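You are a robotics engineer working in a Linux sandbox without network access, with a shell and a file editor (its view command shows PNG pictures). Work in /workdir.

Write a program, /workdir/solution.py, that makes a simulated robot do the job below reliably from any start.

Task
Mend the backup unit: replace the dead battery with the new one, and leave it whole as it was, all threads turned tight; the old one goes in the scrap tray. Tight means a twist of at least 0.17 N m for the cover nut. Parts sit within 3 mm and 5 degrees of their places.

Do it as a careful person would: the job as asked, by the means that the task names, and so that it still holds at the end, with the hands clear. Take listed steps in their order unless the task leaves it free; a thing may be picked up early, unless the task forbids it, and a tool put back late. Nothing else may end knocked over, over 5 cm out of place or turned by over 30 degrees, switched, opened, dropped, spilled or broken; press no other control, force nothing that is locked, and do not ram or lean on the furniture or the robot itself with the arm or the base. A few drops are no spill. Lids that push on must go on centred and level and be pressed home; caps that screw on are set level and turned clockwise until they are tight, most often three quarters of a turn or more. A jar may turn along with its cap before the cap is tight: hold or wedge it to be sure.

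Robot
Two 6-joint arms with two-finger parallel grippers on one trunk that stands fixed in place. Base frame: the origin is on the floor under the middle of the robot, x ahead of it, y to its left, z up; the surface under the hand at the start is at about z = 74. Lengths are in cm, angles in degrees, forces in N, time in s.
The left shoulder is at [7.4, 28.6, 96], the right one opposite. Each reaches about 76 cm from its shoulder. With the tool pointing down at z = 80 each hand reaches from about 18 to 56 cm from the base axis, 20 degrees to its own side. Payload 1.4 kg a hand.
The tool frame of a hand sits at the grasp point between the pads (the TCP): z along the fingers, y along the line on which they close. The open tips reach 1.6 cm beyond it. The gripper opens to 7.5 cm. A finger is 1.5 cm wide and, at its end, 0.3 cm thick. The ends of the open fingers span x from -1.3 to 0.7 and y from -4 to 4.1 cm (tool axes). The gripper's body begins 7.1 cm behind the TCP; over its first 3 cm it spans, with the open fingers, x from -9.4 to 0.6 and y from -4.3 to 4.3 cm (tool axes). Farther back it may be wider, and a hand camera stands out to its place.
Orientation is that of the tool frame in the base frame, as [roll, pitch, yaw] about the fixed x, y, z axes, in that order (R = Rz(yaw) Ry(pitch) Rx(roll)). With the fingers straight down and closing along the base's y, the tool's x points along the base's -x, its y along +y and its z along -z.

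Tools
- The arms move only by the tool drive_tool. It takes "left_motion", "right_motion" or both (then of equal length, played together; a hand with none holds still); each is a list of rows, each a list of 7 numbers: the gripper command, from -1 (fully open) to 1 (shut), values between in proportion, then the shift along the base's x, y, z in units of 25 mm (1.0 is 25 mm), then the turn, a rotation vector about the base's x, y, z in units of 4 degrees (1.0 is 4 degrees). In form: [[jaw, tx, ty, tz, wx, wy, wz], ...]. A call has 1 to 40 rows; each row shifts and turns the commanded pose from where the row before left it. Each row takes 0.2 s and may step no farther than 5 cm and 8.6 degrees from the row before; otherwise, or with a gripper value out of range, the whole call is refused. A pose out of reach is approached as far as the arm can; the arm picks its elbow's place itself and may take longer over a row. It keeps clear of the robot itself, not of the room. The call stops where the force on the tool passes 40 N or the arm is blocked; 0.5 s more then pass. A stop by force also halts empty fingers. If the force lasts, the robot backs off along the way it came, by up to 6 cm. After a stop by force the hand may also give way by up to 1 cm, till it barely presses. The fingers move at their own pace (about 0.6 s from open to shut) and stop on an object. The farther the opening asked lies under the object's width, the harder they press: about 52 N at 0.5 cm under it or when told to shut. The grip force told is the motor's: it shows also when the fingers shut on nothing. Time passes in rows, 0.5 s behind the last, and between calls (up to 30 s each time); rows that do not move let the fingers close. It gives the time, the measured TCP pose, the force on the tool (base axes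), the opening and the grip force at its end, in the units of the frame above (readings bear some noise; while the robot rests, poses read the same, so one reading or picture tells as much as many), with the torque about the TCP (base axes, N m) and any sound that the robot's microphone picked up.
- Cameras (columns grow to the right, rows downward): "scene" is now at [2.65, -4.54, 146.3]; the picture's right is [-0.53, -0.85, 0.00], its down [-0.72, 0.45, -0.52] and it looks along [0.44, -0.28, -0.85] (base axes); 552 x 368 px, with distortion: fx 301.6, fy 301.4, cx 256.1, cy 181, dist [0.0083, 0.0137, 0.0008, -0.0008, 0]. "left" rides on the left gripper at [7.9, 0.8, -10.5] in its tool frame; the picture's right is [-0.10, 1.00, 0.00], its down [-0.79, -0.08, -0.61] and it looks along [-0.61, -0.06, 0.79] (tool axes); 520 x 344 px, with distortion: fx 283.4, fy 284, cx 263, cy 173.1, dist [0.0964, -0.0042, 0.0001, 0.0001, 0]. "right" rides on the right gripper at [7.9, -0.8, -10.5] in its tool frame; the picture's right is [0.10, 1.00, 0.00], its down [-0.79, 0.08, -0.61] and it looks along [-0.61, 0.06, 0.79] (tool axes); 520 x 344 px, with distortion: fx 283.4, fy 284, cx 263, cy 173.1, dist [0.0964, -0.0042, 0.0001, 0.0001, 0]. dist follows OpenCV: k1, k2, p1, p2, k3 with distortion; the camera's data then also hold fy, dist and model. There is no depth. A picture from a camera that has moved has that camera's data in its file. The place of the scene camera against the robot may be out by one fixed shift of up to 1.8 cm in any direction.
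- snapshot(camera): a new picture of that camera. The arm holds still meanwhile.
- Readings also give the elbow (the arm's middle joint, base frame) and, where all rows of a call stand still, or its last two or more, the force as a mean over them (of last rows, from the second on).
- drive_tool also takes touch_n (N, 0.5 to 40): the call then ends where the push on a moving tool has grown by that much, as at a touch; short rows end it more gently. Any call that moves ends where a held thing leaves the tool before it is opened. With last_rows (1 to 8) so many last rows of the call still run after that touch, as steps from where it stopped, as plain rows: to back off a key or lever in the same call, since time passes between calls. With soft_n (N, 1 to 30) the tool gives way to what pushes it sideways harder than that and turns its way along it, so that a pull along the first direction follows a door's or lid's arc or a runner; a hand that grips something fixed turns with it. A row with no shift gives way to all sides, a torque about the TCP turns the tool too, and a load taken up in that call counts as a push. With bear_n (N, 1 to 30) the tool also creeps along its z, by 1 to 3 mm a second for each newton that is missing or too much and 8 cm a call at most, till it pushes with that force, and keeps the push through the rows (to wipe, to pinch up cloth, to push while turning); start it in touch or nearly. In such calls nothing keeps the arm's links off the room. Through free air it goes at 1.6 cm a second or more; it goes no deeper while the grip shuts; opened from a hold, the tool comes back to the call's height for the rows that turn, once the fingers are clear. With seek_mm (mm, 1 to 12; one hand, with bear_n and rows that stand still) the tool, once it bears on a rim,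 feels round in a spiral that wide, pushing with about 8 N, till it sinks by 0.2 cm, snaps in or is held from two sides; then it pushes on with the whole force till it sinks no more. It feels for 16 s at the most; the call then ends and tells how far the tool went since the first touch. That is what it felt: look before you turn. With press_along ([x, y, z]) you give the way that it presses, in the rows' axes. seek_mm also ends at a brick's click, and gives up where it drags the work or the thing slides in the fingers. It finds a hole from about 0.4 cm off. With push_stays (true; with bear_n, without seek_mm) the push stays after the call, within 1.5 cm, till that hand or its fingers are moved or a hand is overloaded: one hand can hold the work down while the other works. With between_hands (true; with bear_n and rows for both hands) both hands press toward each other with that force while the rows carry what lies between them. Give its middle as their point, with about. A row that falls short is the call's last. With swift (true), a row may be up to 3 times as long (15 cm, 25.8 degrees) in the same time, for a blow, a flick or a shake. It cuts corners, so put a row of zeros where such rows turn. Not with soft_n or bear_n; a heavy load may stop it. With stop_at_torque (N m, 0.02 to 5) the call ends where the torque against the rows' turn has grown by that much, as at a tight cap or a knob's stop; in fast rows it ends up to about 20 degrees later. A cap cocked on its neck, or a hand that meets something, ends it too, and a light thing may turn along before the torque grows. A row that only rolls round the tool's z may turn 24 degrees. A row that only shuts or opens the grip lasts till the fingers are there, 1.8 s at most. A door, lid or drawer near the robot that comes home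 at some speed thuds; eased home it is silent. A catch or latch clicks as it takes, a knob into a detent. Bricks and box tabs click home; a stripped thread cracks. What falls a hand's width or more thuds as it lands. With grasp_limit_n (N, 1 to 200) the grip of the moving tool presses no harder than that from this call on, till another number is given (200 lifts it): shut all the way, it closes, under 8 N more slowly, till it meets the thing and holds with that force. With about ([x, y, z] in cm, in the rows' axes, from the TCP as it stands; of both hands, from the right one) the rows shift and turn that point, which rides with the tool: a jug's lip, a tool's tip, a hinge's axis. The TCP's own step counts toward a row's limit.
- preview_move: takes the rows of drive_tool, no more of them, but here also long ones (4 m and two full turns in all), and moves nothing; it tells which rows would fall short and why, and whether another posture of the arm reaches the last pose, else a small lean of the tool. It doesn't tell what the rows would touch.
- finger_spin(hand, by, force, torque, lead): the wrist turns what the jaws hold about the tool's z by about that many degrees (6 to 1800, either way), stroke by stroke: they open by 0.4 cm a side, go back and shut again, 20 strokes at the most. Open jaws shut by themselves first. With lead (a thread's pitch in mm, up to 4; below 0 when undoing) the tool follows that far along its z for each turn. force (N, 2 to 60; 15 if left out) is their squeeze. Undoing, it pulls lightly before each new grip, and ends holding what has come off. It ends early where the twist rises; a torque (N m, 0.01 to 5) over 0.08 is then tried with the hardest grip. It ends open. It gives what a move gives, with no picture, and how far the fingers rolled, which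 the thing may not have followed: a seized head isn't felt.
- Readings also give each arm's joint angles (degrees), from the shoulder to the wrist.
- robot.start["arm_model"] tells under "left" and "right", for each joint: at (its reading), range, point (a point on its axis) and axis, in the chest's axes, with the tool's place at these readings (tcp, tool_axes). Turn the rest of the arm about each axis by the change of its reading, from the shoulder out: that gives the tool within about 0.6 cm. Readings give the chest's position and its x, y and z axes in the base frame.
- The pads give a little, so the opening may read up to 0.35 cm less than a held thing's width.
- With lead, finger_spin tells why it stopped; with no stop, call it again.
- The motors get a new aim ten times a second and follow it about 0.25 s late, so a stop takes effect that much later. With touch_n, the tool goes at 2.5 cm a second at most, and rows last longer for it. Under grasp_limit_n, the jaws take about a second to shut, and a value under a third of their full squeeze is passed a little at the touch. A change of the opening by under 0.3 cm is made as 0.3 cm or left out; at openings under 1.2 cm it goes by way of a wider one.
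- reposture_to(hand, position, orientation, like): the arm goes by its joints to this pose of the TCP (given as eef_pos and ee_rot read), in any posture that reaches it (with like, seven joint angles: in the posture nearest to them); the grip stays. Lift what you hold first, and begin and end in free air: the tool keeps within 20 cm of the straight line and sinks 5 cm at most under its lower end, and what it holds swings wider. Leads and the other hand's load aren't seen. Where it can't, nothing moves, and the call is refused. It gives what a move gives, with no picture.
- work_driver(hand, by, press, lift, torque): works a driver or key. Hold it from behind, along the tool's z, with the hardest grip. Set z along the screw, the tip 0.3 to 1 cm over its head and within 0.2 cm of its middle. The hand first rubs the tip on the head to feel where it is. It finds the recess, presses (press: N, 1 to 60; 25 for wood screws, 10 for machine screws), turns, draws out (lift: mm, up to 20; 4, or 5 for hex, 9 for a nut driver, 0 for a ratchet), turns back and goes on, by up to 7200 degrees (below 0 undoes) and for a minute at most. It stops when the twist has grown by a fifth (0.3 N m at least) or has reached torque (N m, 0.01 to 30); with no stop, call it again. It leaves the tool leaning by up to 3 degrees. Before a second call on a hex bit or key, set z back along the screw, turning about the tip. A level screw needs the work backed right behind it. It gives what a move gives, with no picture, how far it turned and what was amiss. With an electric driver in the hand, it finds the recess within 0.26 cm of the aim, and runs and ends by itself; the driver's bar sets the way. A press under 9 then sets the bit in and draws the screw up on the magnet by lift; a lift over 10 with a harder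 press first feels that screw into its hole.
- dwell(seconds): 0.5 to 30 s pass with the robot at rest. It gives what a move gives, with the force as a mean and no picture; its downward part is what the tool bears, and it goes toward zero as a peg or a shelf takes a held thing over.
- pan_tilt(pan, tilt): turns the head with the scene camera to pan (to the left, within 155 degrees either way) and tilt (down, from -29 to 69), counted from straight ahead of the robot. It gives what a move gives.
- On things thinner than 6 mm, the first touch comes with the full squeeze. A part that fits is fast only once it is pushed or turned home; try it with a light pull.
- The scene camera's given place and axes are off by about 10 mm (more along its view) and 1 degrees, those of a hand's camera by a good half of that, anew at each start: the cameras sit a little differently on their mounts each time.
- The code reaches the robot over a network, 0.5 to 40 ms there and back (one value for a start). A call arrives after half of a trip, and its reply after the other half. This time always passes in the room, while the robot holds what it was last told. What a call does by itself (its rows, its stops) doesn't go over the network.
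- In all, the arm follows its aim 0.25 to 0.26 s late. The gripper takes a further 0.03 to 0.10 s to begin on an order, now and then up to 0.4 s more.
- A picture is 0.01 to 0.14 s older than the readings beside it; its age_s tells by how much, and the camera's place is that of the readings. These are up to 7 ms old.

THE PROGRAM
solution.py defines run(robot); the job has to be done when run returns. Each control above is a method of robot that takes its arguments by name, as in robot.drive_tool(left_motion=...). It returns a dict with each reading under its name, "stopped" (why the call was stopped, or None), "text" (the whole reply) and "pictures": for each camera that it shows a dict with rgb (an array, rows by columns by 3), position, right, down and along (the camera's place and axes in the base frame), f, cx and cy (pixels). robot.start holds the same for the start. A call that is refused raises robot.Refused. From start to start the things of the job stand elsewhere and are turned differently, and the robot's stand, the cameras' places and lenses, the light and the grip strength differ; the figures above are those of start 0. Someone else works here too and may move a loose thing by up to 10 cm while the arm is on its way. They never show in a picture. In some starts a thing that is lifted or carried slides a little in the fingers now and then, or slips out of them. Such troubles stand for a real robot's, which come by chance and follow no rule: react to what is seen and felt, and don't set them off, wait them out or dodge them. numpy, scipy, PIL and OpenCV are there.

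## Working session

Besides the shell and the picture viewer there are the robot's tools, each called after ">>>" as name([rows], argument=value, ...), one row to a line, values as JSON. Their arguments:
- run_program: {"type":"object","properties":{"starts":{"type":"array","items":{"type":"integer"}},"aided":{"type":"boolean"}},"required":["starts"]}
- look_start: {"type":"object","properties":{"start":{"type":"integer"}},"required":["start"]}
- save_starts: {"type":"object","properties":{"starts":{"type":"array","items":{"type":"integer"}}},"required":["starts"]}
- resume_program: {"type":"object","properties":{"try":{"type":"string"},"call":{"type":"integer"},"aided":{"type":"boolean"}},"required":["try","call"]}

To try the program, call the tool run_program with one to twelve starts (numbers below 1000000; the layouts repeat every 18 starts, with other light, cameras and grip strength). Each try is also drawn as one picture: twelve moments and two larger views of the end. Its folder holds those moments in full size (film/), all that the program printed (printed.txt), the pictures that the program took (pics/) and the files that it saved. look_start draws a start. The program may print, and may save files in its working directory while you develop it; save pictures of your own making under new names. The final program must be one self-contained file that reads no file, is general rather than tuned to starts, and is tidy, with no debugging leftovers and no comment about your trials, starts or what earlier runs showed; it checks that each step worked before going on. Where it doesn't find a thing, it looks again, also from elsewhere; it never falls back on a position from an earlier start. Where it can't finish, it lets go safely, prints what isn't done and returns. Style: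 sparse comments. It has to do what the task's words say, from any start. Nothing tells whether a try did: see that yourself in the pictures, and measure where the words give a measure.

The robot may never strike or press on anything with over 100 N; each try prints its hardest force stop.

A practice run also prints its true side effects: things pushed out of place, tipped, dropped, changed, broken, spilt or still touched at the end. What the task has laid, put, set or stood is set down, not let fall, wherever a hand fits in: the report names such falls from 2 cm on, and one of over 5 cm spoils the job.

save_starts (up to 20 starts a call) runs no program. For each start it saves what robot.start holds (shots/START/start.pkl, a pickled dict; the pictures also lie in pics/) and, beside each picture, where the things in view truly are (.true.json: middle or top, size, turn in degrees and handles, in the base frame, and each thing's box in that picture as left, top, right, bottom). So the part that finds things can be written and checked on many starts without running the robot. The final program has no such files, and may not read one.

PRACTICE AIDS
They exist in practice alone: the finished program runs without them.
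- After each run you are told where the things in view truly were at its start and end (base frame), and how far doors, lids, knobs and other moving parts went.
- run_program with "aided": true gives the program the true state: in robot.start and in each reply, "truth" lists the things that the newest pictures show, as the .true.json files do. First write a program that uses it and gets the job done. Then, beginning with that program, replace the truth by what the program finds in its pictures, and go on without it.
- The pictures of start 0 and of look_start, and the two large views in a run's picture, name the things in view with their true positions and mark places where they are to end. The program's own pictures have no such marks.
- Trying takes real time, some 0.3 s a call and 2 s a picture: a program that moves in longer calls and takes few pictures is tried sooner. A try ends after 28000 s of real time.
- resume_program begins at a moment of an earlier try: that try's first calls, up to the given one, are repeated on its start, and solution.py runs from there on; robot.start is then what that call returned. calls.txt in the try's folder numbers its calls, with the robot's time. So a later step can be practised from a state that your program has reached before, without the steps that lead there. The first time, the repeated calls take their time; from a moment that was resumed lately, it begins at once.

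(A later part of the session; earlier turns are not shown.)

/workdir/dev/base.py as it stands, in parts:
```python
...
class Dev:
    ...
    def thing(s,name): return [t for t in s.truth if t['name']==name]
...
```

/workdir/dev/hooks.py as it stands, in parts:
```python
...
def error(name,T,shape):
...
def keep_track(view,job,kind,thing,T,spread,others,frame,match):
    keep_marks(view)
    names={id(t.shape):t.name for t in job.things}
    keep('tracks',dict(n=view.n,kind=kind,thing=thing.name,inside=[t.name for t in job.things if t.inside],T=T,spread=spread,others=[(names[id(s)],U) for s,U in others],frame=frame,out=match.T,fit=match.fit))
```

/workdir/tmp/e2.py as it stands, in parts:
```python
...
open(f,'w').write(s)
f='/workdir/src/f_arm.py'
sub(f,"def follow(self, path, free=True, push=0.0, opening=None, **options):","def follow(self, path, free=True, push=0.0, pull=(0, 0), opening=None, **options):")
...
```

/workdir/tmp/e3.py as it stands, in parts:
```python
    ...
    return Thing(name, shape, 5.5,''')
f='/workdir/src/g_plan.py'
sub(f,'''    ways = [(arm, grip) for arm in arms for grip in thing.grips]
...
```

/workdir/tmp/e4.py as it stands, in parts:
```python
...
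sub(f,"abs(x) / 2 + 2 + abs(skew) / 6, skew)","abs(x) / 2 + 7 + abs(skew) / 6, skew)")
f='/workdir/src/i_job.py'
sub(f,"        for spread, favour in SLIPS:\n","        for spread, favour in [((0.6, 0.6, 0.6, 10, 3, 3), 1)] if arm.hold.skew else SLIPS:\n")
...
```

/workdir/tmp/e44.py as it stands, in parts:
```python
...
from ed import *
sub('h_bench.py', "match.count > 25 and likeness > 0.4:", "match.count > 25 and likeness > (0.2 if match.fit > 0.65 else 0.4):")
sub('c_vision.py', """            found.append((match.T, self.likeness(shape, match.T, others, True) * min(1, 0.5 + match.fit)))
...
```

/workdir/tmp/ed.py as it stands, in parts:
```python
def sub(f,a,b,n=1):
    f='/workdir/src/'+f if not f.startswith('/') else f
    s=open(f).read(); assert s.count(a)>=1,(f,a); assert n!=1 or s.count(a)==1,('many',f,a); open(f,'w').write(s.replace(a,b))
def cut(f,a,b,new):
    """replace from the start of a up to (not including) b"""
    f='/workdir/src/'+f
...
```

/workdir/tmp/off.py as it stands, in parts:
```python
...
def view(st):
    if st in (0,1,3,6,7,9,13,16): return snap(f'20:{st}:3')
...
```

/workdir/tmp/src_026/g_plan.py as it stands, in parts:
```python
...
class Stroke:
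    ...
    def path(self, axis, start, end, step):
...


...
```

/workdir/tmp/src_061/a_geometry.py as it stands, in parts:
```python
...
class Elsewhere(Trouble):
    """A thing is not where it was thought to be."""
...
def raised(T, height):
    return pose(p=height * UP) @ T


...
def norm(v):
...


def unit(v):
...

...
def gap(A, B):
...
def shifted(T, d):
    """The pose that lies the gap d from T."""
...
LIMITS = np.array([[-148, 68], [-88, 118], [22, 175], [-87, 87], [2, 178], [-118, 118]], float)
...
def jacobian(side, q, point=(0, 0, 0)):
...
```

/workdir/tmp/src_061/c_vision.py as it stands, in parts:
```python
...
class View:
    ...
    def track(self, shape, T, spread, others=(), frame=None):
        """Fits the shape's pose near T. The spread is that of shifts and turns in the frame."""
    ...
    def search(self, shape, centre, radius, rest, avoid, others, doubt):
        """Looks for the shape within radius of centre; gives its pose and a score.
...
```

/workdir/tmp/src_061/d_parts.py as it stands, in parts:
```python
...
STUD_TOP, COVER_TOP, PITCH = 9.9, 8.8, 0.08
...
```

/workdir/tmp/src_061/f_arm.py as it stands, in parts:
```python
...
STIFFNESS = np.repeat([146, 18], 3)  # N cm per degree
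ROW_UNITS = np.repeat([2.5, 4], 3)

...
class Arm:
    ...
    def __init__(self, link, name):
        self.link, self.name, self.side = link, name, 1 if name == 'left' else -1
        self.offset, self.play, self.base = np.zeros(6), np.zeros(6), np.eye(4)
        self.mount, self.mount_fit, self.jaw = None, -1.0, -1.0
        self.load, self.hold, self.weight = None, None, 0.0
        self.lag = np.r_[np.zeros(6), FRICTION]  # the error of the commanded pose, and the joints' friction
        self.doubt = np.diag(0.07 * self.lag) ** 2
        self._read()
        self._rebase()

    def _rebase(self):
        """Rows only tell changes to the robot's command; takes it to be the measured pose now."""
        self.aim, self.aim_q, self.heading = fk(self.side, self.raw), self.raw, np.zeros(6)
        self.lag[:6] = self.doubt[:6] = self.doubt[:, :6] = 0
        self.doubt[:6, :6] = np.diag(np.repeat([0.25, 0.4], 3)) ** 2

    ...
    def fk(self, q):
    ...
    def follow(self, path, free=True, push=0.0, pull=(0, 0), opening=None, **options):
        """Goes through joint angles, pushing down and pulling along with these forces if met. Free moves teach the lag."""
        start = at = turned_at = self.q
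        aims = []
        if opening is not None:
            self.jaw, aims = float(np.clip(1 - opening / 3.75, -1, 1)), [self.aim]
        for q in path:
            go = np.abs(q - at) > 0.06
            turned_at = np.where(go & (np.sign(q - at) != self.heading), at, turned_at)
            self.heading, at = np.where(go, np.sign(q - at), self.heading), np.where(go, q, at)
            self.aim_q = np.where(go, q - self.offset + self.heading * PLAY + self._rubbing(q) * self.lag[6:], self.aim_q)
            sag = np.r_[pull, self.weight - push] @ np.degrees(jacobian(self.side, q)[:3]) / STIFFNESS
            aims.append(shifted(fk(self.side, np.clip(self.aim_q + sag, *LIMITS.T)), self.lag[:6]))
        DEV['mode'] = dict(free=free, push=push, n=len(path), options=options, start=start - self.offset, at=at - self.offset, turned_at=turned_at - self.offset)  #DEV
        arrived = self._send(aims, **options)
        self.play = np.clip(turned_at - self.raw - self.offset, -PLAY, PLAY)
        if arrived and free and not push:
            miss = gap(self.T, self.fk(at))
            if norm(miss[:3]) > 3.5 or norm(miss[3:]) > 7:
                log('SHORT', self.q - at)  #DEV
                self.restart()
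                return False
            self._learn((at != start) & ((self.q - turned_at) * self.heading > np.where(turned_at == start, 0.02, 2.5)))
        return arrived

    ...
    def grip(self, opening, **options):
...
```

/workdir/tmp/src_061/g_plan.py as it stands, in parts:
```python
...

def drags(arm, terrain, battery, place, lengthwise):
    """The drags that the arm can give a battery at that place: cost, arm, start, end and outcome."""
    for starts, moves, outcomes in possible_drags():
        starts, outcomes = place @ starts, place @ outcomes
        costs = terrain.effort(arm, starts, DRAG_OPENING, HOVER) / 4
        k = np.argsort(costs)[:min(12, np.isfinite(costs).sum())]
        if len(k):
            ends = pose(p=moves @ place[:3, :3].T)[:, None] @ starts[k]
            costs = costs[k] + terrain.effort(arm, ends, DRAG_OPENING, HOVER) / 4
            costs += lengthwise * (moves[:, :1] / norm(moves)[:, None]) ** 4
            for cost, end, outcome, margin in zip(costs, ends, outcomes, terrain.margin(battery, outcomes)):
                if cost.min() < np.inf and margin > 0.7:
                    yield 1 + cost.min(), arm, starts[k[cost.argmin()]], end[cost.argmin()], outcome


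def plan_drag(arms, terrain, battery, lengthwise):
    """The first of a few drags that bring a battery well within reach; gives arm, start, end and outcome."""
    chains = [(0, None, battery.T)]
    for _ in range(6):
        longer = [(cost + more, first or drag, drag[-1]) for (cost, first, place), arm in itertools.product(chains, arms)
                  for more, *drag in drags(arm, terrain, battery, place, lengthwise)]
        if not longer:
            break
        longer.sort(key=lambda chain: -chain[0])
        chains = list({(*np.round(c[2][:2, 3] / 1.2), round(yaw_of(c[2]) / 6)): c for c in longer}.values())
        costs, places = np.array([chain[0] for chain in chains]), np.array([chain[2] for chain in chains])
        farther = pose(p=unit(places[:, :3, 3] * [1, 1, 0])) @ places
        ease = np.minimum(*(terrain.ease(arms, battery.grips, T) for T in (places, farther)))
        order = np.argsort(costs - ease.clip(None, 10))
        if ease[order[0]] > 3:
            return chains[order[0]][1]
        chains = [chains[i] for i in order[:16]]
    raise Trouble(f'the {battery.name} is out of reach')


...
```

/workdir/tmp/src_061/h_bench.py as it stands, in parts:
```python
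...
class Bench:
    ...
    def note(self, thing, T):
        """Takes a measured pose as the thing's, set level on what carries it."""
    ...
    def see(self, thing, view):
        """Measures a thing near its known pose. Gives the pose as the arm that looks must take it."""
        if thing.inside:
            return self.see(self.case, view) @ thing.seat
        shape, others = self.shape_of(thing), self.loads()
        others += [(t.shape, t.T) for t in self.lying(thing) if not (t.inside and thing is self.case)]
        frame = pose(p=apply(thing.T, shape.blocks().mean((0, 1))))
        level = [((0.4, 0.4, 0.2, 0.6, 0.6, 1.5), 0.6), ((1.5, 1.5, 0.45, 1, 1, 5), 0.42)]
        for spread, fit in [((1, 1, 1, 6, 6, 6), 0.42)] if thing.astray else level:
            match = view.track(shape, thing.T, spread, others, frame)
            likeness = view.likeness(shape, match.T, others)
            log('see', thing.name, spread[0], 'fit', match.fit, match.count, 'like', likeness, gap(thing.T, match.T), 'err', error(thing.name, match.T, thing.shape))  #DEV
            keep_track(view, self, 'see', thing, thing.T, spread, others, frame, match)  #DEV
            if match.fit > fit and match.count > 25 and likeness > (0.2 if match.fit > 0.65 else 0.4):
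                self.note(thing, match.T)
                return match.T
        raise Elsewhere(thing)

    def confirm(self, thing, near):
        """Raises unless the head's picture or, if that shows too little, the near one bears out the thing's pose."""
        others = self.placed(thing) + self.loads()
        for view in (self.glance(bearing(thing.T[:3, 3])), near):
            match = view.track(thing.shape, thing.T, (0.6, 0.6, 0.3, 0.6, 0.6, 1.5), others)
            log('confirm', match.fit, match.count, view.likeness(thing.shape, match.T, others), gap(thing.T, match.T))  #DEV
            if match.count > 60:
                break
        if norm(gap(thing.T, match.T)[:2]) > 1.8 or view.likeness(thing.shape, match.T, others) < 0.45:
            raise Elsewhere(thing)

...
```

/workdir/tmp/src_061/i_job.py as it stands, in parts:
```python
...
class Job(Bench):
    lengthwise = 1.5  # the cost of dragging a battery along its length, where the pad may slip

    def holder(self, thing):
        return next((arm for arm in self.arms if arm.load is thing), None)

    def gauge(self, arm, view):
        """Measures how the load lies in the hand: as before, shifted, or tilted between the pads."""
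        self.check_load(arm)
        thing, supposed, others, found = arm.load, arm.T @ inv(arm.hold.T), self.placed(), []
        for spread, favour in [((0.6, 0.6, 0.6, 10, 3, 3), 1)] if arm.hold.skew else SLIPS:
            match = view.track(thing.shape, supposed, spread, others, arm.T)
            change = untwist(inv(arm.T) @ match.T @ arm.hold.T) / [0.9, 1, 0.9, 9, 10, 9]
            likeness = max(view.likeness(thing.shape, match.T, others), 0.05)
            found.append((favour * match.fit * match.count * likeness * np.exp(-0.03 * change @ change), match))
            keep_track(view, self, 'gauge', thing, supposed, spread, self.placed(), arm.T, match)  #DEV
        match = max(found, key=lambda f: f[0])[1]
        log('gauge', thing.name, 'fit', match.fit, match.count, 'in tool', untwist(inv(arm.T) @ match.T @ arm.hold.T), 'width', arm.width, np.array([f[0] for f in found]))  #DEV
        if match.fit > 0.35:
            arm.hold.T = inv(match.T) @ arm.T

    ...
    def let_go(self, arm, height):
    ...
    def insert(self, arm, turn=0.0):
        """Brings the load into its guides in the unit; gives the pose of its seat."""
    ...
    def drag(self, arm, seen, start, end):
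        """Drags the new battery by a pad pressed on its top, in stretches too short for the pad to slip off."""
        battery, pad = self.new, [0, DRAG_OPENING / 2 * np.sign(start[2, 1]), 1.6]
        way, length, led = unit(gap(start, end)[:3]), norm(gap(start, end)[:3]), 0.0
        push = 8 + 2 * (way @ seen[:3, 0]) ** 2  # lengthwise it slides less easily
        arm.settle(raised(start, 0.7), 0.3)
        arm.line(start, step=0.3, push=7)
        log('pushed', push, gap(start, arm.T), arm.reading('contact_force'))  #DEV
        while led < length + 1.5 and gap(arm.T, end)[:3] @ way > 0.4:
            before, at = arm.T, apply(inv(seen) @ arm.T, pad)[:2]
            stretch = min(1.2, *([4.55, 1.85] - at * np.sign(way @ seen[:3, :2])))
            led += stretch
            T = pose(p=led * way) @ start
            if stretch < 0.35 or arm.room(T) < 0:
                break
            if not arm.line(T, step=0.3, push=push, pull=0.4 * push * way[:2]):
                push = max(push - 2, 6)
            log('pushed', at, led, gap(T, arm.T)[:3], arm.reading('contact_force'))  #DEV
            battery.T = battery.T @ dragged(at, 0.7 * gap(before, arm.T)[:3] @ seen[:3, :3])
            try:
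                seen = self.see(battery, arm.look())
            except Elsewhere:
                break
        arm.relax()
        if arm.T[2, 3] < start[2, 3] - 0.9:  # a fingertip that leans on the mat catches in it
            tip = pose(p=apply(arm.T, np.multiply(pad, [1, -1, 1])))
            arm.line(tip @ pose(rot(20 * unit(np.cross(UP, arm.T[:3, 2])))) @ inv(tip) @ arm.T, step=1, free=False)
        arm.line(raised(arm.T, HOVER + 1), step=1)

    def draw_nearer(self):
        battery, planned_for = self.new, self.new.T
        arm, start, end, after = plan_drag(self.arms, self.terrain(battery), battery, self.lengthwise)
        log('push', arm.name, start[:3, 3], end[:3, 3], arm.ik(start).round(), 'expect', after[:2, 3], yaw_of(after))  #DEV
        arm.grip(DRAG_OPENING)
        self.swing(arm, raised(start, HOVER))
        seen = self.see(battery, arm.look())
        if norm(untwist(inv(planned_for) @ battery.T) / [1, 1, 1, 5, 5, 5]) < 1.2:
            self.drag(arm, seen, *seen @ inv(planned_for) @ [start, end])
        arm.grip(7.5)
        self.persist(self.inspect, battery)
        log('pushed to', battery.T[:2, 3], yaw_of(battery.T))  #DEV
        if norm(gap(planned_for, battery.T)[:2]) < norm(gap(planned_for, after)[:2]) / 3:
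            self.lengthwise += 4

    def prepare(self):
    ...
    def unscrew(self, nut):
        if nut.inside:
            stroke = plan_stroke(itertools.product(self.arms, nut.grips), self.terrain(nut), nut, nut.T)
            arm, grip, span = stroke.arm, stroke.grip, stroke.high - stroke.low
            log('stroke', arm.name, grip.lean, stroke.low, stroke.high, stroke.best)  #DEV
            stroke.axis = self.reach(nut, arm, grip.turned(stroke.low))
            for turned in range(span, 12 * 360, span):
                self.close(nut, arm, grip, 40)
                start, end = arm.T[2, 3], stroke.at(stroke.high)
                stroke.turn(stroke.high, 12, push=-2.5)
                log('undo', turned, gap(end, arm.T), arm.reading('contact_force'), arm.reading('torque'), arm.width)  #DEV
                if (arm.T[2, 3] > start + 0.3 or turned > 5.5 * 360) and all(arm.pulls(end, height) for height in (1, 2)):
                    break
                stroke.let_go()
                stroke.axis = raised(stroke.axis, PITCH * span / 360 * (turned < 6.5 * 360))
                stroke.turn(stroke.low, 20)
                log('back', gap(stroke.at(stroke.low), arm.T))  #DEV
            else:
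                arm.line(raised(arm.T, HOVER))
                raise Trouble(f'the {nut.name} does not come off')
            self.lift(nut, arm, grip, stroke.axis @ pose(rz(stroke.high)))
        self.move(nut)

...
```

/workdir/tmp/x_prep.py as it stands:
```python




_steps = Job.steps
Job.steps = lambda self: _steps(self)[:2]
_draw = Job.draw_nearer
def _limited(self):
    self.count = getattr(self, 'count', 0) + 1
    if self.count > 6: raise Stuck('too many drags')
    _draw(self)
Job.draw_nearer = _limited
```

```bash
cd /workdir && python - <<'E'
import sys; sys.path.insert(0,'tmp')
from ed import sub, cut
sub('f_arm.py', """            sag = np.r_[pull, self.weight - push] @ np.degrees(jacobian(self.side, q)[:3]) / STIFFNESS
            aims.append(shifted(fk(self.side, np.clip(self.aim_q + sag, *LIMITS.T)), self.lag[:6]))
""", """            J = jacobian(self.side, q)[:3]
            lead = self.aim_q + self.offset - q + np.r_[pull, self.weight - push] @ np.degrees(J) / STIFFNESS
            command = q - self.offset + lead / max(1, norm(J @ lead) / MOST_LEAD)
            aims.append(shifted(fk(self.side, np.clip(command, *LIMITS.T)), self.lag[:6]))
""")
sub('f_arm.py', "ROW_UNITS = ", "MOST_LEAD = 8.8  # with the command much farther from the tool, the arm counts as blocked\nROW_UNITS = ")
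sub('f_arm.py', '''    def _rebase(self):
        """Rows only tell changes to the robot's command; takes it to be the measured pose now."""''', '''    def _rebase(self, doubt=0.25):
        """Rows only tell changes to the robot's command; takes it to be the measured pose now."""''')
sub('f_arm.py', "np.diag(np.repeat([0.25, 0.4], 3)) ** 2", "np.diag(doubt * np.repeat([1, 1.6], 3)) ** 2")
sub('f_arm.py', """                self._rebase()
                return False""", """                self._rebase(0.25 if 'torque' in reply['stopped'] else 2)
                return False""")
sub('i_job.py', "if match.fit > 0.35:", "if match.fit > 0.48:")
cut('h_bench.py', "        level = [((0.4, 0.4, 0.2", "    def confirm", """        level, found = [(0.4, 0.4, 0.2, 0.6, 0.6, 1.5), (1.5, 1.5, 0.45, 1, 1, 5)], []
        for spread in [(1, 1, 1, 6, 6, 6)] if thing.astray else level:
            match = view.track(shape, thing.T, spread, others, frame)
            likeness = view.likeness(shape, match.T, others)
            log('see', thing.name, spread[0], 'fit', match.fit, match.count, 'like', likeness, gap(thing.T, match.T), 'err', error(thing.name, match.T, thing.shape))  #DEV
            keep_track(view, self, 'see', thing, thing.T, spread, others, frame, match)  #DEV
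            if match.fit > 0.42 and match.count > 25 and likeness > (0.2 if match.fit > 0.65 else 0.4):
                found.append(match)
                if match.fit > 0.6:
                    break
        if not found:
            raise Elsewhere(thing)
        T = max(found, key=lambda match: match.fit).T
        self.note(thing, T)
        return T

""")
E
grep -h "STOPPED" runs/0[3-6]*/log.txt | sed 's/.*STOPPED//; s/row [0-9]*//; s/(left hand)//; s/(right hand)//' | cut -c1-110 | sort | uniq -c | sort -rn | head; python - <<'E'
# first-level matches with fit .42-.6: were they right?
import glob,re,numpy as np
n=0
for f in sorted(glob.glob('/workdir/runs/0[3-9]*/log.txt')):
    if int(f.split('/')[-2][:3])<35: continue
    L=[l for l in open(f) if ' see ' in l]
    for a,b in zip(L,L[1:]):
        m=re.search(r'see (\D+) 0.40 fit (\S+) (\d+) like (\S+)',a); k=re.search(r'1.50 fit (\S+) (\d+) like (\S+)',b)
        if m and k and float(m.group(2))>.42 and float(m.group(4))>.4 and (float(k.group(1))<float(m.group(2))-.03 or float(k.group(3))<.4):
            print(f.split('/')[-2],re.sub(r'\s+',' ',a)[:150],'|',k.groups(), re.sub(r'\s+',' ',b.split('err')[1]))
E
```

```text
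    231  stopped in  : the torque grew by the amount asked; the commanded pose is now the measured one
     44  stopped in  : the arm was blocked (hand on something outside); the commanded pose is now the measured one
      7  stopped in  : the arm was blocked; the commanded pose is now the measured one
      6  stopped in  : the held thing left the tool; the commanded pose is now the measured one
      2  stopped in  : the force on the tool passed its limit at 40 N (the readings are from after the stop); the comm
      2  stopped in  : the arm was blocked (forearm on something outside); the commanded pose is now the measured one
      1  stopped in  : the force on the tool changed by as much as was asked; the commanded pose now lies on the row's
057_start122 407 660 see dead battery 0.40 fit 0.57 92 like 0.84 [-0.07 0.03 0.49 -0.11 -0.37 0.04] err [ 0.5 0.07 0.49 -0.03]  | ('0.42', '78', '0.79')  [ 0.48 0.06 1.05 -0.25] 
061_start141 50 97 see new battery 0.40 fit 0.54 159 like 0.71 [ 0.29 -0.07 0.26 -0.3 -0.42 -0.18] err [ 0.5 -0.8 0.26 0.15]  | ('0.35', '90', '0.46')  [ 1.41 -2.66 1.9 -1.06] 
```

```bash
cd /workdir && python - <<'E'
import sys; sys.path.insert(0,'tmp')
from ed import sub, cut
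sub('i_job.py', """            stroke.let_go()
            stroke.axis = raised(stroke.axis, -PITCH""", """            stroke.let_go()
            stroke.grip = next(grip for grip in nut.grips if grip.lean == stroke.grip.lean)
            stroke.axis = raised(stroke.axis, -PITCH""")
E
python build.py tmp/x_prep.py; for f in runs/0[2-6]*/log.txt; do grep -H -B3 -A0 "DROPPED" $f | sed 's/  */ /g; s/runs\///; s/\/log.txt//' | grep -vE "snap" | cut -c1-150; done | tail -50
```

```text
2103 lines
029_start25-297 527 STOPPED stopped in row 10 (right hand): the held thing left the tool; the commanded pose is now the measured one
029_start25-297 527 lift dead battery [-0.81 -1.16 -2.61 -4.08 3.1 -0.75] [-5.4 -3.4 -1. ]
029_start25:298 527 DROPPED dead battery [ 1.05 1.48 8.54 4.06 -2.93 0.76]
030_start25-293 523 STOPPED stopped in row 11 (right hand): the held thing left the tool; the commanded pose is now the measured one
030_start25-293 523 lift dead battery [-1.05 -1.14 -3.44 -3.89 3.75 -0.53] [ 1.2 1.5 -0.3]
030_start25:294 523 DROPPED dead battery [ 1.33 1.45 9.45 3.93 -3.58 0.53]
035_start42-59 104 gauge new battery fit 0.94 46 in tool [-0.47 0.01 -0.07 0.02 1.2 -0.08] width 4.28 [44.48 38.68 38.6 ]
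035_start42-60 106 STOPPED stopped in row 5 (right hand): the held thing left the tool; the commanded pose is now the measured one
035_start42-60 106 travel right 3 3 [ 14. 44. 94. 19. 31. -63.] miss [ 11.57 15.57 -45.66 -1.86 94.05 87.53]
035_start42:60 106 DROPPED new battery [ 19.13 -34.61 12.8 -0.34 -2.66 99.54]
035_start51-276 520 gauge new battery fit 0.68 191 in tool [-0.11 -0. 0.02 -0.63 -0.23 0.22] width 4.29 [113.69 100.36 99.48]
035_start51-277 522 STOPPED stopped in row 4 (left hand): the held thing left the tool; the commanded pose is now the measured one
035_start51-277 522 travel left 4 4 [ 19. 29. 95. 54. 80. -78.] miss [-33.92 -22.64 22.83 -14.59 1.96 18.77]
035_start51:277 522 DROPPED new battery [ -4.05 21.27 9.64 -1.44 -11.76 52.44]
057_start125-320 586 gauge new battery fit 0.63 175 in tool [-0.15 -0. -0.05 0.84 -0.19 -0.07] width 4.28 [90.56 77.6 77.6 ]
057_start125-321 590 STOPPED stopped in row 13 (left hand): the held thing left the tool; the commanded pose is now the measured one
057_start125-321 590 travel left 4 4 [ 12. 39. 81. 49. 73. -58.] miss [-0.01 -2.71 -1.07 -0.66 -0.21 0.05]
057_start125:321 590 DROPPED new battery [ 1.59 -0.41 8.65 -1.13 -4.29 0.01]
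```

>>> resume_program(try="061_start133", call=47, aided=true)

```text
start 133: the program ran to its end; ended at 227 s after 83 calls; force stops 0; side effects: none; picture: runs/062_start133/film.png
truly, at the start (base frame, cm): backup unit case middle [49.1, 10.2, 78.9], turned -73.0 degrees; new battery middle [73.8, 11.2, 76.8], turned -47.0 degrees; backup unit cover middle [49.1, 10.2, 81.5], turned -73.0 degrees; cover nut middle [44.0, 16.1, 83.6], turned -73.0 degrees; cover nut middle [48.3, 2.4, 83.6], turned -73.0 degrees; scrap tray top [70.2, -7.0, 74.4], turned -34.0 degrees
truly, at the end (base frame, cm): backup unit case middle [49.1, 10.2, 78.9], turned -73.0 degrees; new battery middle [52.3, 43.4, 76.8], turned -18.0 degrees; backup unit cover middle [49.1, 10.2, 81.5], turned -73.0 degrees; cover nut middle [44.0, 16.1, 83.6], turned -73.0 degrees; cover nut middle [48.3, 2.4, 83.6], turned -73.0 degrees; scrap tray top [70.2, -7.0, 74.4], turned -34.0 degrees; screwdriver middle [36.4, 74.2, 75.1], turned -135.0 degrees; screen cloth middle [16.2, 59.0, 74.3], its own corners [[17.2, 44.7, 74.3], [30.3, 59.4, 74.3], [15.5, 72.7, 74.3], [2.4, 57.9, 74.3]], 100% lying open; backup unit leaflet middle [87.0, 26.3, 87.3], turned -37.0 degrees; charger box middle [3.5, -79.2, 75.8], turned -131.0 degrees
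The battery is replaced and the unit is closed.
```

```bash
cd /workdir && grep -vE "snap|travel" runs/062_start133/log.txt | sed 's/  */ /g' | cut -c1-170 | head -70
```

```text
47 88 restored /workdir/runs/061_start133/ck_01.pkl
47 88 === STEP 1 bring the new battery within reach cpu 0
47 88 route new battery NONE
47 88 route new battery NONE
47 88 push left [70.71 16.57 78.27] [70.51 20.16 78.27] [ 7. 67. 71. -5. 58. -115.] expect [73.7 14.85] -55.04
50 95 see new battery 0.40 fit 0.57 279 like 0.64 [-0.37 -0.39 0.15 -0.06 -0.39 0.45] err [ 0.17 -0.1 0.15 0.53]
50 95 see new battery 1.50 fit 0.58 278 like 0.64 [-0.37 -0.39 0.15 -0.09 -0.43 0.49] err [ 0.17 -0.09 0.15 0.57]
52 99 pushed 9.17 [ 0.12 0.06 0.14 0.01 -0.11 0.25] [-3. 1. 8.4]
53 101 STOPPED stopped in row 5 (left hand): the arm was blocked (hand on something outside); the commanded pose is now the measured one
53 101 pushed [-3.56 0.94] 0.91 [0.7 0.36 0.61] [ 0.6 -0.3 0.8]
54 101 see new battery 0.40 fit 0.52 231 like 0.69 [-0.2 -0.31 0.16 -0.16 -0.31 2.39] err [ 0.02 0.34 0.16 -1.07]
54 101 see new battery 1.50 fit 0.60 232 like 0.67 [-0.17 -0.65 0.04 -0.3 -0.53 4.12] err [0.03 0. 0.04 0.65]
59 110 see new battery 0.40 fit 0.87 423 like 0.82 [ 0.25 0.09 0.02 0.01 -0.22 -0.57] err [0.3 0.08 0.02 0.08]
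59 110 pushed to [74.22 11.29] -46.92
59 110 route new battery NONE
59 110 route new battery NONE
59 110 push left [70.57 16.36 78.27] [69.15 19.68 78.27] [ 7. 67. 71. -5. 58. -115.] expect [72.68 14.53] -49.18
62 116 see new battery 0.40 fit 0.55 278 like 0.63 [-0.2 -0.17 0.11 -0.02 -0.32 0.37] err [ 0.1 -0.08 0.11 0.45]
62 116 see new battery 1.50 fit 0.56 278 like 0.64 [-0.22 -0.13 0.13 0. -0.31 0.35] err [ 0.08 -0.04 0.13 0.43]
64 120 pushed 9.77 [-0.06 0.12 0.1 -0.12 0.05 -0.15] [-7.5 0.3 9.8]
65 122 pushed [-3.72 0.84] 0.83 [ 0.1 0.64 -0.33] [ 5.9 -3.6 3.7]
66 122 see new battery 0.40 fit 0.65 244 like 0.67 [-0.01 -0.4 -0.24 0.05 0.27 2.31] err [-0.03 0.29 -0.24 0.8 ]
71 130 see new battery 0.40 fit 0.85 421 like 0.81 [ 0.42 -0.17 0.08 -0.01 -0.19 -0.34] err [0.37 0.02 0.08 0.47]
71 130 pushed to [74.18 11.42] -46.53
71 130 route new battery NONE
71 130 route new battery NONE
71 130 push left [70.56 16.41 78.05] [67.77 22.83 78.05] [ 7. 68. 75. -15. 56. -112.] expect [71.18 17.72] -50.36
74 136 see new battery 0.40 fit 0.58 276 like 0.64 [-0.27 -0.16 0.16 -0.04 -0.37 0.39] err [ 0.09 -0.14 0.16 0.85]
74 136 see new battery 1.50 fit 0.56 276 like 0.64 [-0.26 -0.16 0.16 -0.08 -0.47 0.4 ] err [ 0.09 -0.14 0.16 0.87]
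76 140 pushed 9.77 [-0.08 0.09 0.16 0.18 0.41 0.29] [-3.8 1.9 9.2]
77 142 pushed [-3.71 0.82] 0.84 [-0.01 0.47 -0.31] [ 6.3 -2.7 2.9]
78 142 see new battery 0.40 fit 0.65 248 like 0.66 [ 0.05 -0.24 -0.19 -0. 0.22 1.42] err [ 0. 0.27 -0.19 0.89]
83 151 see new battery 0.40 fit 0.85 420 like 0.81 [ 0.43 -0.22 0.19 -0.08 -0.34 -0.52] err [0.4 0.06 0.19 0.37]
83 151 pushed to [74.12 11.56] -46.63
83 151 route new battery NONE
83 151 route new battery NONE
83 151 push left [70.51 16.55 78.05] [67.73 22.97 78.05] [ 6. 67. 75. -15. 56. -113.] expect [71.13 17.86] -50.45
86 158 see new battery 0.40 fit 0.59 274 like 0.63 [-0.27 -0.13 0.17 -0.07 -0.44 0.38] err [ 0.13 -0.07 0.17 0.75]
86 158 see new battery 1.50 fit 0.60 274 like 0.63 [-0.26 -0.13 0.17 -0.11 -0.57 0.39] err [ 0.13 -0.07 0.17 0.76]
88 162 STOPPED stopped in row 6 (left hand): the arm was blocked (hand on something outside); the commanded pose is now the measured one
88 162 pushed 9.77 [ 0.48 -0.08 1.09 0.01 -2.5 -0.11] [0.5 0.3 0.6]
89 165 STOPPED stopped in row 9 (left hand): the arm was blocked (hand on something outside); the commanded pose is now the measured one
89 165 pushed [-3.24 1.05] 0.80 [0.7 0.22 0.64] [-0.8 -1.5 0.2]
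90 165 see new battery 0.40 fit 0.64 225 like 0.66 [ 0.08 -0.57 0.27 -0.02 -0.32 1.45] err [ 0.08 -0.05 0.27 -0.12]
95 174 see new battery 0.40 fit 0.85 423 like 0.82 [ 0.28 0.06 0.18 -0.03 -0.33 -0.16] err [ 0.36 0.01 0.18 -0.29]
95 174 pushed to [74.08 11.61] -46.29
95 174 route new battery NONE
95 174 route new battery NONE
95 174 push left [70.37 16.65 78.27] [70.61 13.05 78.27] [ 7. 66. 73. -6. 59. -115.] expect [74.87 8.42] -35.62
98 180 see new battery 0.40 fit 0.56 278 like 0.63 [-0.25 -0.12 0.18 -0.08 -0.37 0.43] err [ 0.11 -0.1 0.18 0.14]
98 180 see new battery 1.50 fit 0.57 278 like 0.63 [-0.24 -0.11 0.19 -0.12 -0.49 0.38] err [ 0.11 -0.09 0.19 0.09]
100 184 pushed 9.17 [-0.13 0.08 0.11 0.19 0.51 -0.16] [-8. 0.8 10.1]
101 186 pushed [-3.74 0.77] 1.20 [-0.3 -0.5 -0.2] [-0.6 3.2 7.8]
102 186 see new battery 0.40 fit 0.56 248 like 0.64 [-0.25 -0.01 -0.09 -0.25 -0.07 -3.29] err [-0.04 -0.18 -0.09 1.08]
102 186 see new battery 1.50 fit 0.57 248 like 0.65 [-0.25 0.03 -0.07 -0.19 -0.05 -3.54] err [-0.05 -0.15 -0.07 0.84]
103 188 pushed [-3.25 0.23] 2.40 [-0.3 -0.2 -0.23] [-4. 3.3 7.7]
104 188 see new battery 0.40 fit 0.61 251 like 0.64 [ 0.04 -0.22 -0.09 -0.09 -0. -0.85] err [-0.06 -0.23 -0.09 -0.02]
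105 190 pushed [-3.24 0.15] 3.60 [-0.26 0.09 -0.18] [-5.5 4.8 7.5]
106 190 see new battery 0.40 fit 0.63 252 like 0.64 [ 0.08 -0.2 -0.05 -0.05 -0.01 -1.26] err [-0.11 -0.18 -0.05 0.76]
111 198 see new battery 0.40 fit 0.83 234 like 0.81 [ 0.5 0.31 0.1 -0.01 -0.17 -0.66] err [0.38 0.13 0.1 0.1 ]
111 198 pushed to [74.69 9.23] -43.90
111 198 route new battery l x-3.0 yaw-0 lean60/0 ->(52,44,-15) c18.3 ; l x0.0 yaw-0 lean20/0 ->(47,10,-72) c18.3
114 205 see new battery 0.40 fit 0.52 63 like 0.81 [-0.28 -0.03 0.15 0.11 0.13 0.28] err [0.11 0.09 0.15 0.38]
114 205 see new battery 1.50 fit 0.61 60 like 0.79 [-0.27 -0.05 0.28 -0.2 -0.29 0.17] err [0.11 0.08 0.28 0.27]
119 210 reach new battery [-0.06 0.08 -0.36 1.84 0.35 1.89]
120 212 closed 4.32 [ 0.09 -0.05 0.74 -2. -0.68 -1.84]
121 214 lift new battery [ 0.14 -0.02 0.29 1.33 -0.5 1.8 ] [11.7 -2.1 -7.7]
122 214 gauge new battery fit 0.84 51 in tool [ 0.35 -0.02 -0.02 -0.16 0.47 0.84] width 4.30 [42.3 36.95 38.31]
124 219 gauge new battery fit 0.89 51 in tool [-0.01 -0. 0.01 -0. 0.45 0.31] width 4.30 [47.12 41.03 42.23]
126 223 put new battery 0.20 [ 0.09 -0.18 0.38 -1.76 -2.12 -2.33] [-1.9 0.3 3.8]
```

```bash
cd /workdir && for r in 057_start115 036_start61 061_start140 057_start122; do echo $r; grep -E " push | pushed |STOPPED.*blocked|route new" runs/$r/log.txt | sed 's/  */ /g' | cut -c1-150 | head -24; done; cat tmp/h7.py
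```

```text
057_start115
47 94 route new battery NONE
47 94 route new battery NONE
47 94 push left [68.71 14.59 78.74] [66.56 11.71 78.74] [ 6. 69. 59. 9. 75. 75.] expect [72.58 9.55] -27.06
52 103 pushed 8.06 [-0.34 0.06 -0.13 -0.11 0.63 -0.76] [-12.7 2.2 11.6]
53 105 pushed [-3.86 -1.04] 0.81 [-0.19 0.04 -0.19] [6.4 1. 6.9]
55 106 pushed [-3.54 -1.28] 1.38 [-0.3 -0.36 -0.19] [6. 1. 5.4]
61 114 pushed to [74.25 11.15] -46.14
61 114 route new battery NONE
61 114 route new battery NONE
61 114 push left [69.89 15.5 78.74] [66.9 13.49 78.74] [ 5. 72. 53. 13. 75. 75.] expect [72.24 9.97] -26.14
66 122 pushed 8.06 [-0.19 0.06 0.12 0.06 0.08 -0.34] [-3.2 1.5 9.1]
67 124 pushed [-3.77 0.69] 0.78 [0.05 0.35 0.02] [7.9 2.3 5.4]
69 126 pushed [-3.81 0.82] 1.52 [-0.27 0.1 -0.34] [5.1 1.1 6.5]
71 127 pushed [-4.12 0.2 ] 1.95 [-0.05 0.27 -0.35] [12.4 0.4 3.2]
73 129 pushed [-4.09 0.21] 2.41 [-0.12 0.22 -0.38] [3.7 1.5 6.5]
75 131 pushed [-4.12 0.17] 2.83 [-0.11 0.17 -0.38] [6.2 1.4 4.3]
77 133 pushed [-4.11 0.17] 3.27 [-0.12 0.14 -0.38] [5.7 2.4 5.2]
83 140 pushed to [73.11 10.25] -34.45
83 140 route new battery l x-1.5 yaw-0 lean55 ->(52,41,45) c15.1 ; l x0.0 yaw-0 lean20 ->(47,10,-72) c15.1
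101 168 route new battery l x0.0 yaw-0 lean20 ->(47,10,-72) c1.9
348 601 route new battery l x0.0 yaw-0 lean20 ->(47,10,-72) c2.0
036_start61
49 93 route new battery NONE
49 93 route new battery NONE
49 93 push left [68.81 14.61 78.74] [65.59 16.23 78.74] [ 6. 69. 59. 10. 75. 75.] expect [71.15 13.05] -44.47
54 103 pushed [-0.19 0.09 -0.1 -0.01 0.48 0. ] [-8.9 2.2 10.5]
55 108 pushed [-0.74 0.05 -1.8 1.05 1.65 0.23] [ 7.9 -3.1 -0.4]
60 115 pushed to [74.48 11.24] -47.09
60 115 route new battery NONE
60 115 route new battery NONE
60 115 push left [70.19 15.67 78.74] [67.74 18.3 78.74] [ 5. 73. 50. 14. 74. 74.] expect [72.24 14.01] -43.32
65 123 pushed [-0.19 0.21 0.21 0.47 0.36 0. ] [-6. 1.4 11. ]
66 128 pushed [ 0.05 -0.7 -0.26 0.11 -0.5 -0.47] [ 7.5 -3.1 3. ]
71 136 pushed to [73.23 12.21] -44.34
71 136 route new battery l x-3.0 yaw-0 lean55 ->(52,40,45) c15.8 ; l x0.0 yaw-0 lean20 ->(47,10,-72) c15.8
90 166 route new battery l x0.0 yaw-0 lean20 ->(47,10,-72) c1.9
331 595 route new battery l x0.0 yaw-0 lean20 ->(47,10,-73) c2.0
061_start140
46 81 route new battery NONE
46 81 route new battery NONE
46 81 push right [70.1 -5.09 78.27] [66.54 -5.66 78.27] [ 29. 76. 52. -1. 106. -78.] expect [71.01 -2.06] -108.26
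51 91 pushed 8.06 [-0.23 -0.13 -0.22 -0.29 0.44 -0.44] [-7.6 -4.9 8.8]
52 93 pushed [ 3.74 -1.01] 0.81 [-0.25 -0.11 -0.33] [7.9 2.5 3.8]
54 95 pushed [ 3.57 -0.98] 1.67 [-0.21 -0.07 -0.29] [11.3 4.1 2.4]
56 97 pushed [ 3.59 -1.07] 2.46 [-0.22 -0.05 -0.32] [8.8 2.6 4.6]
58 98 pushed [ 3.89 -1.28] 3.03 [-0.27 -0.12 -0.33] [11.1 4.2 3.3]
64 107 pushed to [71.66 -1.96] -103.48
64 107 route new battery NONE
64 107 route new battery NONE
64 107 push right [67.46 -5.57 78.27] [63.87 -5.35 78.27] [ 30. 70. 64. -7. 109. -76.] expect [69. -2.35] -120.86
69 115 pushed 8.06 [-0.26 -0.06 -0.16 -0. 0.28 -0.32] [-1.1 0.4 9. ]
70 117 pushed [ 3.73 -1.03] 0.82 [-0.17 -0.01 -0.31] [7.2 2. 4.4]
72 119 pushed [ 3.59 -0.96] 1.71 [-0.27 -0. -0.29] [6.9 2.2 5. ]
74 121 pushed [ 3.59 -1.05] 2.51 [-0.23 -0.05 -0.29] [7. 2.6 4.9]
76 122 pushed [ 3.73 -1.15] 3.21 [-0.22 -0.02 -0.29] [7.8 2. 4.1]
82 130 pushed to [69.77 -2.44] -117.78
82 130 route new battery r x3.0 yaw180 lean60/0 ->(57,-1,180) c20.7 ; l x0.0 yaw180 lean40/0 ->(53,19,-112) c20.7
98 153 route new battery l x0.0 yaw180 lean40/0 ->(53,19,-112) c3.9
385 625 route new battery l x0.0 yaw180 lean40/0 ->(53,19,-111) c3.9
508 787 route new battery l x-1.4 yaw-178 lean40/0 ->(57,-1,165) c2.7
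516 798 route new battery l x-1.5 yaw180 lean40/0 ->(53,19,-112) c4.5
057_start122
50 91 route new battery NONE
50 91 route new battery NONE
50 91 push right [69.74 -5.25 78.27] [66.18 -5.79 78.27] [ 29. 75. 54. -2. 107. -78.] expect [70.67 -2.23] -108.73
55 100 pushed 8.06 [-0.39 0.12 -0.22 -0.04 1. 0.44] [-9.6 -4.7 9.4]
56 102 pushed [ 3.47 -1.17] 0.68 [-0.27 0.07 -0.43] [6.8 1.8 4.8]
58 104 pushed [ 3.39 -1. ] 1.52 [-0.18 0.07 -0.39] [11.5 6.4 3.2]
60 107 STOPPED stopped in row 7 (right hand): the arm was blocked (hand on something outside); the commanded pose is now the measured one
60 107 pushed [ 3.43 -1.15] 2.22 [0.2 0.08 0.43] [-0.1 -0.3 0.1]
62 109 pushed [ 3.21 -0.92] 3.15 [ 0.06 0.03 -0.3 ] [7.4 2.8 4. ]
64 111 pushed [ 3.5 -1.34] 3.66 [-0.06 0.05 -0.32] [10.3 5.1 3.3]
70 119 pushed to [71.24 -2.28] -104.11
70 119 route new battery NONE
70 119 route new battery NONE
70 119 push right [67. -5.84 78.27] [63.41 -5.59 78.27] [ 31. 69. 66. -8. 110. -75.] expect [68.57 -2.65] -121.49
78 130 pushed 8.06 [-0.21 -0.34 -0.26 -0.23 0.11 -0.73] [-3.1 0.1 9.6]
79 132 STOPPED stopped in row 4 (right hand): the arm was blocked (hand on something outside); the commanded pose is now the measured one
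79 132 pushed [ 4.01 -0.91] 0.54 [ 0.44 -0.18 0.47] [ 0.3 -0.5 0.2]
81 135 pushed [ 3.71 -0.74] 1.39 [-0.15 0.05 -0.24] [7.6 1.1 3.3]
83 137 pushed [ 3.83 -1.12] 2.11 [-0.02 0.07 -0.27] [6. 1.8 4.9]
85 139 pushed [ 3.83 -1.23] 2.73 [ 0.08 0.08 -0.25] [7.1 1.3 2.8]
87 140 pushed [ 3.88 -1.33] 3.25 [ 0.04 0.15 -0.3 ] [5.4 1.5 4.6]
93 148 pushed to [69.79 -2.4 ] -117.00
93 148 route new battery r x3.0 yaw180 lean60 ->(56,-1,165) c20.8 ; l x0.0 yaw180 lean30 ->(53,19,-111) c20.8
102 162 route new battery r x3.0 yaw180 lean60 ->(56,-1,165) c23.7 ; l x0.0 yaw180 lean30 ->(53,19,-111) c23.7
from off import *
import os; LW=float(os.environ.get("LW",1.5))
def loop(j,rng,out):
    b=j.new; true=b.T.copy()
    for k in range(14):
        b.T=true@standing(*rng.normal(size=2)*.2,rng.normal()*.7,0)
        r=j.plan(j.new,j.case) or j.plan(j.new,j.case,(*j.nuts,j.cover,j.bar,j.bridge))
        if r: out.append(show_route(r)); return True
        t=time.time()
        try: a,s,e,after=plan_drag(j.arms,j.terrain(b),b,LW)
        except Trouble as t: out.append(str(t)); return False
        d=untwist(inv(b.T)@after)*rng.uniform(.6,1.05); true=true@standing(d[0]+.3*rng.normal(),d[1]+.3*rng.normal(),d[5]*rng.uniform(.8,1.2)+2*rng.normal(),0)
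        out.append(f'drag {a.name} {a.ik(s).round()} {s[:2,3].round()} {(e-s)[:2,3].round(1)} -> {after[:2,3].round(1)} {yaw_of(after):.0f} true {true[:2,3].round(1)} {yaw_of(true):.0f} t{time.time()-t:.0f}')
    return False
for a in sys.argv[1:]:
    st,seed=map(int,a.split(':')); j=job(st); out=[]; ok=loop(j,np.random.default_rng(seed),out); print('==',a,ok); [print('   ',o) for o in out]
```

```bash
cd /workdir && python - <<'E'
import sys; sys.path.insert(0,'tmp')
from ed import sub, cut
sub('g_plan.py', "def drags(arm, terrain, battery, place, lengthwise):", "def drags(arm, terrain, battery, place, slid):")
sub('g_plan.py', """            costs += lengthwise * (moves[:, :1] / norm(moves)[:, None]) ** 4
""", """            costs += 1.5 * unit(moves)[:, :1] ** 4  # lengthwise it slides less easily
            for way in slid:
                costs += 5 * (unit(moves) @ (way @ place[:3, :3])).clip(0)[:, None] ** 4
""")
sub('g_plan.py', '''def plan_drag(arms, terrain, battery, lengthwise):
    """The first of a few drags that bring a battery well within reach; gives arm, start, end and outcome."""''', '''def plan_drag(arms, terrain, battery, slid):
    """The first of a few drags that bring a battery well within reach; gives arm, start, end and outcome.

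    slid lists the directions in which the pad has slid off."""''')
sub('g_plan.py', "in drags(arm, terrain, battery, place, lengthwise)]", "in drags(arm, terrain, battery, place, slid)]")
sub('i_job.py', """    lengthwise = 1.5  # the cost of dragging a battery along its length, where the pad may slip
""", """    slid = ()  # the directions in which a drag has failed
""")
sub('i_job.py', "battery, self.lengthwise)", "battery, self.slid)")
sub('i_job.py', "            self.lengthwise += 4\n", "            self.slid += (unit(gap(start, end)[:3]),)\n")
sub('i_job.py', "  # lengthwise it slides less easily", "")
E
sed -i 's/plan_drag(j.arms,j.terrain(b),b,LW)/plan_drag(j.arms,j.terrain(b),b,())/' tmp/h7.py; grep -n "LW\|plan_drag" tmp/h8.py; grep -n "def unit" -A3 src/a_geometry.py; python build.py tmp/x_prep.py; awk '$1>=319' runs/057_start125/log.txt | grep -vE "snap|travel" | sed 's/  */ /g' | cut -c1-250 | head -12; cat tmp/off.py
```

```text
16:            try: a,s0,e,after=plan_drag(j.arms,j.terrain(j.new),j.new,1.5); s+=' drag'
103:def unit(v):
104-    return v / np.maximum(norm(v), 1e-9)[..., None]
105-
106-
2107 lines
319 586 lift new battery [ 0.09 -0.07 0.47 -0.26 -0.05 0.05] [ 0.6 -0.3 -8.4]
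320 586 gauge new battery fit 0.63 175 in tool [-0.15 -0. -0.05 0.84 -0.19 -0.07] width 4.28 [90.56 77.6 77.6 ]
321 590 STOPPED stopped in row 13 (left hand): the held thing left the tool; the commanded pose is now the measured one
321 590 DROPPED new battery [ 1.59 -0.41 8.65 -1.13 -4.29 0.01]
323 592 TROUBLE the new battery is not where it was
329 606 fallen new battery 0.18 (array([50.84, 19.82, 75.61]), array([ 32.73, -16.9 , -73.35]), array([-0.77, 0.66, 0.81, 33.89, 5.16, -3.72]), array([-0.59, 0.16, -0.38, -1.95]))
329 606 route new battery l x0.0 yaw-0 lean10 ->(50,19,-72) c9.9
332 640 see new battery 1 fit 0.48 204 like 0.48 [-0.14 0.07 0.63 -1.04 -1.32 2.7 ] err [-0.75 0.2 0.23 0.84]
336 646 reach new battery [-0.6 0.12 -0.85 0.32 1.78 -0.4 ]
337 648 TROUBLE the fingers are held off the new battery
337 648 route new battery l x0.0 yaw-0 lean30 ->(50,19,-72) c10.4
340 652 see new battery 1 fit 0.54 191 like 0.62 [ 0.38 -0.12 -0.02 -2.74 -5.06 -0.88] err [-0.58 0.21 0.1 0.13]
from mv import *
from lay import LAY
import sol
sol.log=lambda *a:None
class A(Arm):
    def __init__(s,n):
        s.name=n; s.side=1 if n=='left' else -1; s.offset=np.zeros(6); s.play=np.zeros(6); s.base=np.eye(4); s.load=None; s.raw=HOME
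def view(st):
    if st in (0,1,3,6,7,9,13,16): return snap(f'20:{st}:3')
    if st in (4,12): return snap(f'26:{st}:1')
    v=View(pickle.load(open(f'/workdir/runs/006_start{st}/snap005.pkl','rb'))['pic'])
    v.hide([np.array([[x,s*y,z] for x in (14,34) for y in (38,47) for z in (101,125)],float) for s in (1,-1)]); return v
def job(st):
    j=Job.__new__(Job); j.arms=[A('left'),A('right')]
    j.case,j.tray=Thing('backup unit',CASE),Thing('scrap tray',TRAY)
    j.nuts=[make_nut(f'{side} nut',stud) for side,stud in zip(('left','right'),STUDS)]
    j.cover,j.bar,j.bridge=make_cover(),make_bar(),make_bridge(); j.dead,j.new=make_battery('dead battery',DEAD),make_battery('new battery',NEW)
    for p in (*j.nuts,j.cover,j.bar,j.bridge,j.dead): p.inside=True
    j.things=[j.case,j.tray,*j.nuts,j.cover,j.bar,j.bridge,j.dead,j.new]
    U,N,Tr=(standing(*p) for p in LAY[st]); j.note(j.case,U); j.new.T=N; j.tray.T=Tr
    f=f'/workdir/tmp/ground{st}.pkl'
    if not os.path.exists(f):
        v=view(st); T,s=v.search(CLOSED,U[:3,3],5,np.eye(4),(),(),(.5,1,1)); v.camera[:3,3]-=T[:3,3]-U[:3,3]
        pickle.dump(bare_ground(v,j.placed()),open(f,'wb'))
    j.bare,j.clutter=pickle.load(open(f,'rb')); return j
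```

>>> resume_program(try="061_start133", call=47, aided=true)

```text
start 133: the program ran to its end; ended at 159 s after 41 calls; force stops 0; side effects: none; picture: runs/063_start133/film.png
truly, at the start (base frame, cm): backup unit case middle [49.1, 10.2, 78.9], turned -73.0 degrees; new battery middle [73.8, 11.2, 76.8], turned -47.0 degrees; backup unit cover middle [49.1, 10.2, 81.5], turned -73.0 degrees; cover nut middle [44.0, 16.1, 83.6], turned -73.0 degrees; cover nut middle [48.3, 2.4, 83.6], turned -73.0 degrees; scrap tray top [70.2, -7.0, 74.4], turned -34.0 degrees
truly, at the end (base frame, cm): backup unit case middle [49.1, 10.2, 78.9], turned -73.0 degrees; new battery middle [50.8, 39.0, 76.8], turned 45.0 degrees; backup unit cover middle [49.1, 10.2, 81.5], turned -73.0 degrees; cover nut middle [44.0, 16.1, 83.6], turned -73.0 degrees; cover nut middle [48.3, 2.4, 83.6], turned -73.0 degrees; scrap tray top [70.2, -7.0, 74.4], turned -34.0 degrees; backup unit leaflet middle [87.0, 26.3, 87.3], turned -37.0 degrees; screen cloth middle [16.2, 59.0, 74.3], its own corners [[17.2, 44.7, 74.3], [30.3, 59.4, 74.3], [15.5, 72.7, 74.3], [2.4, 57.9, 74.3]], 100% lying open; charger box middle [3.5, -79.2, 75.8], turned -131.0 degrees
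The battery is replaced and the unit is closed.
```

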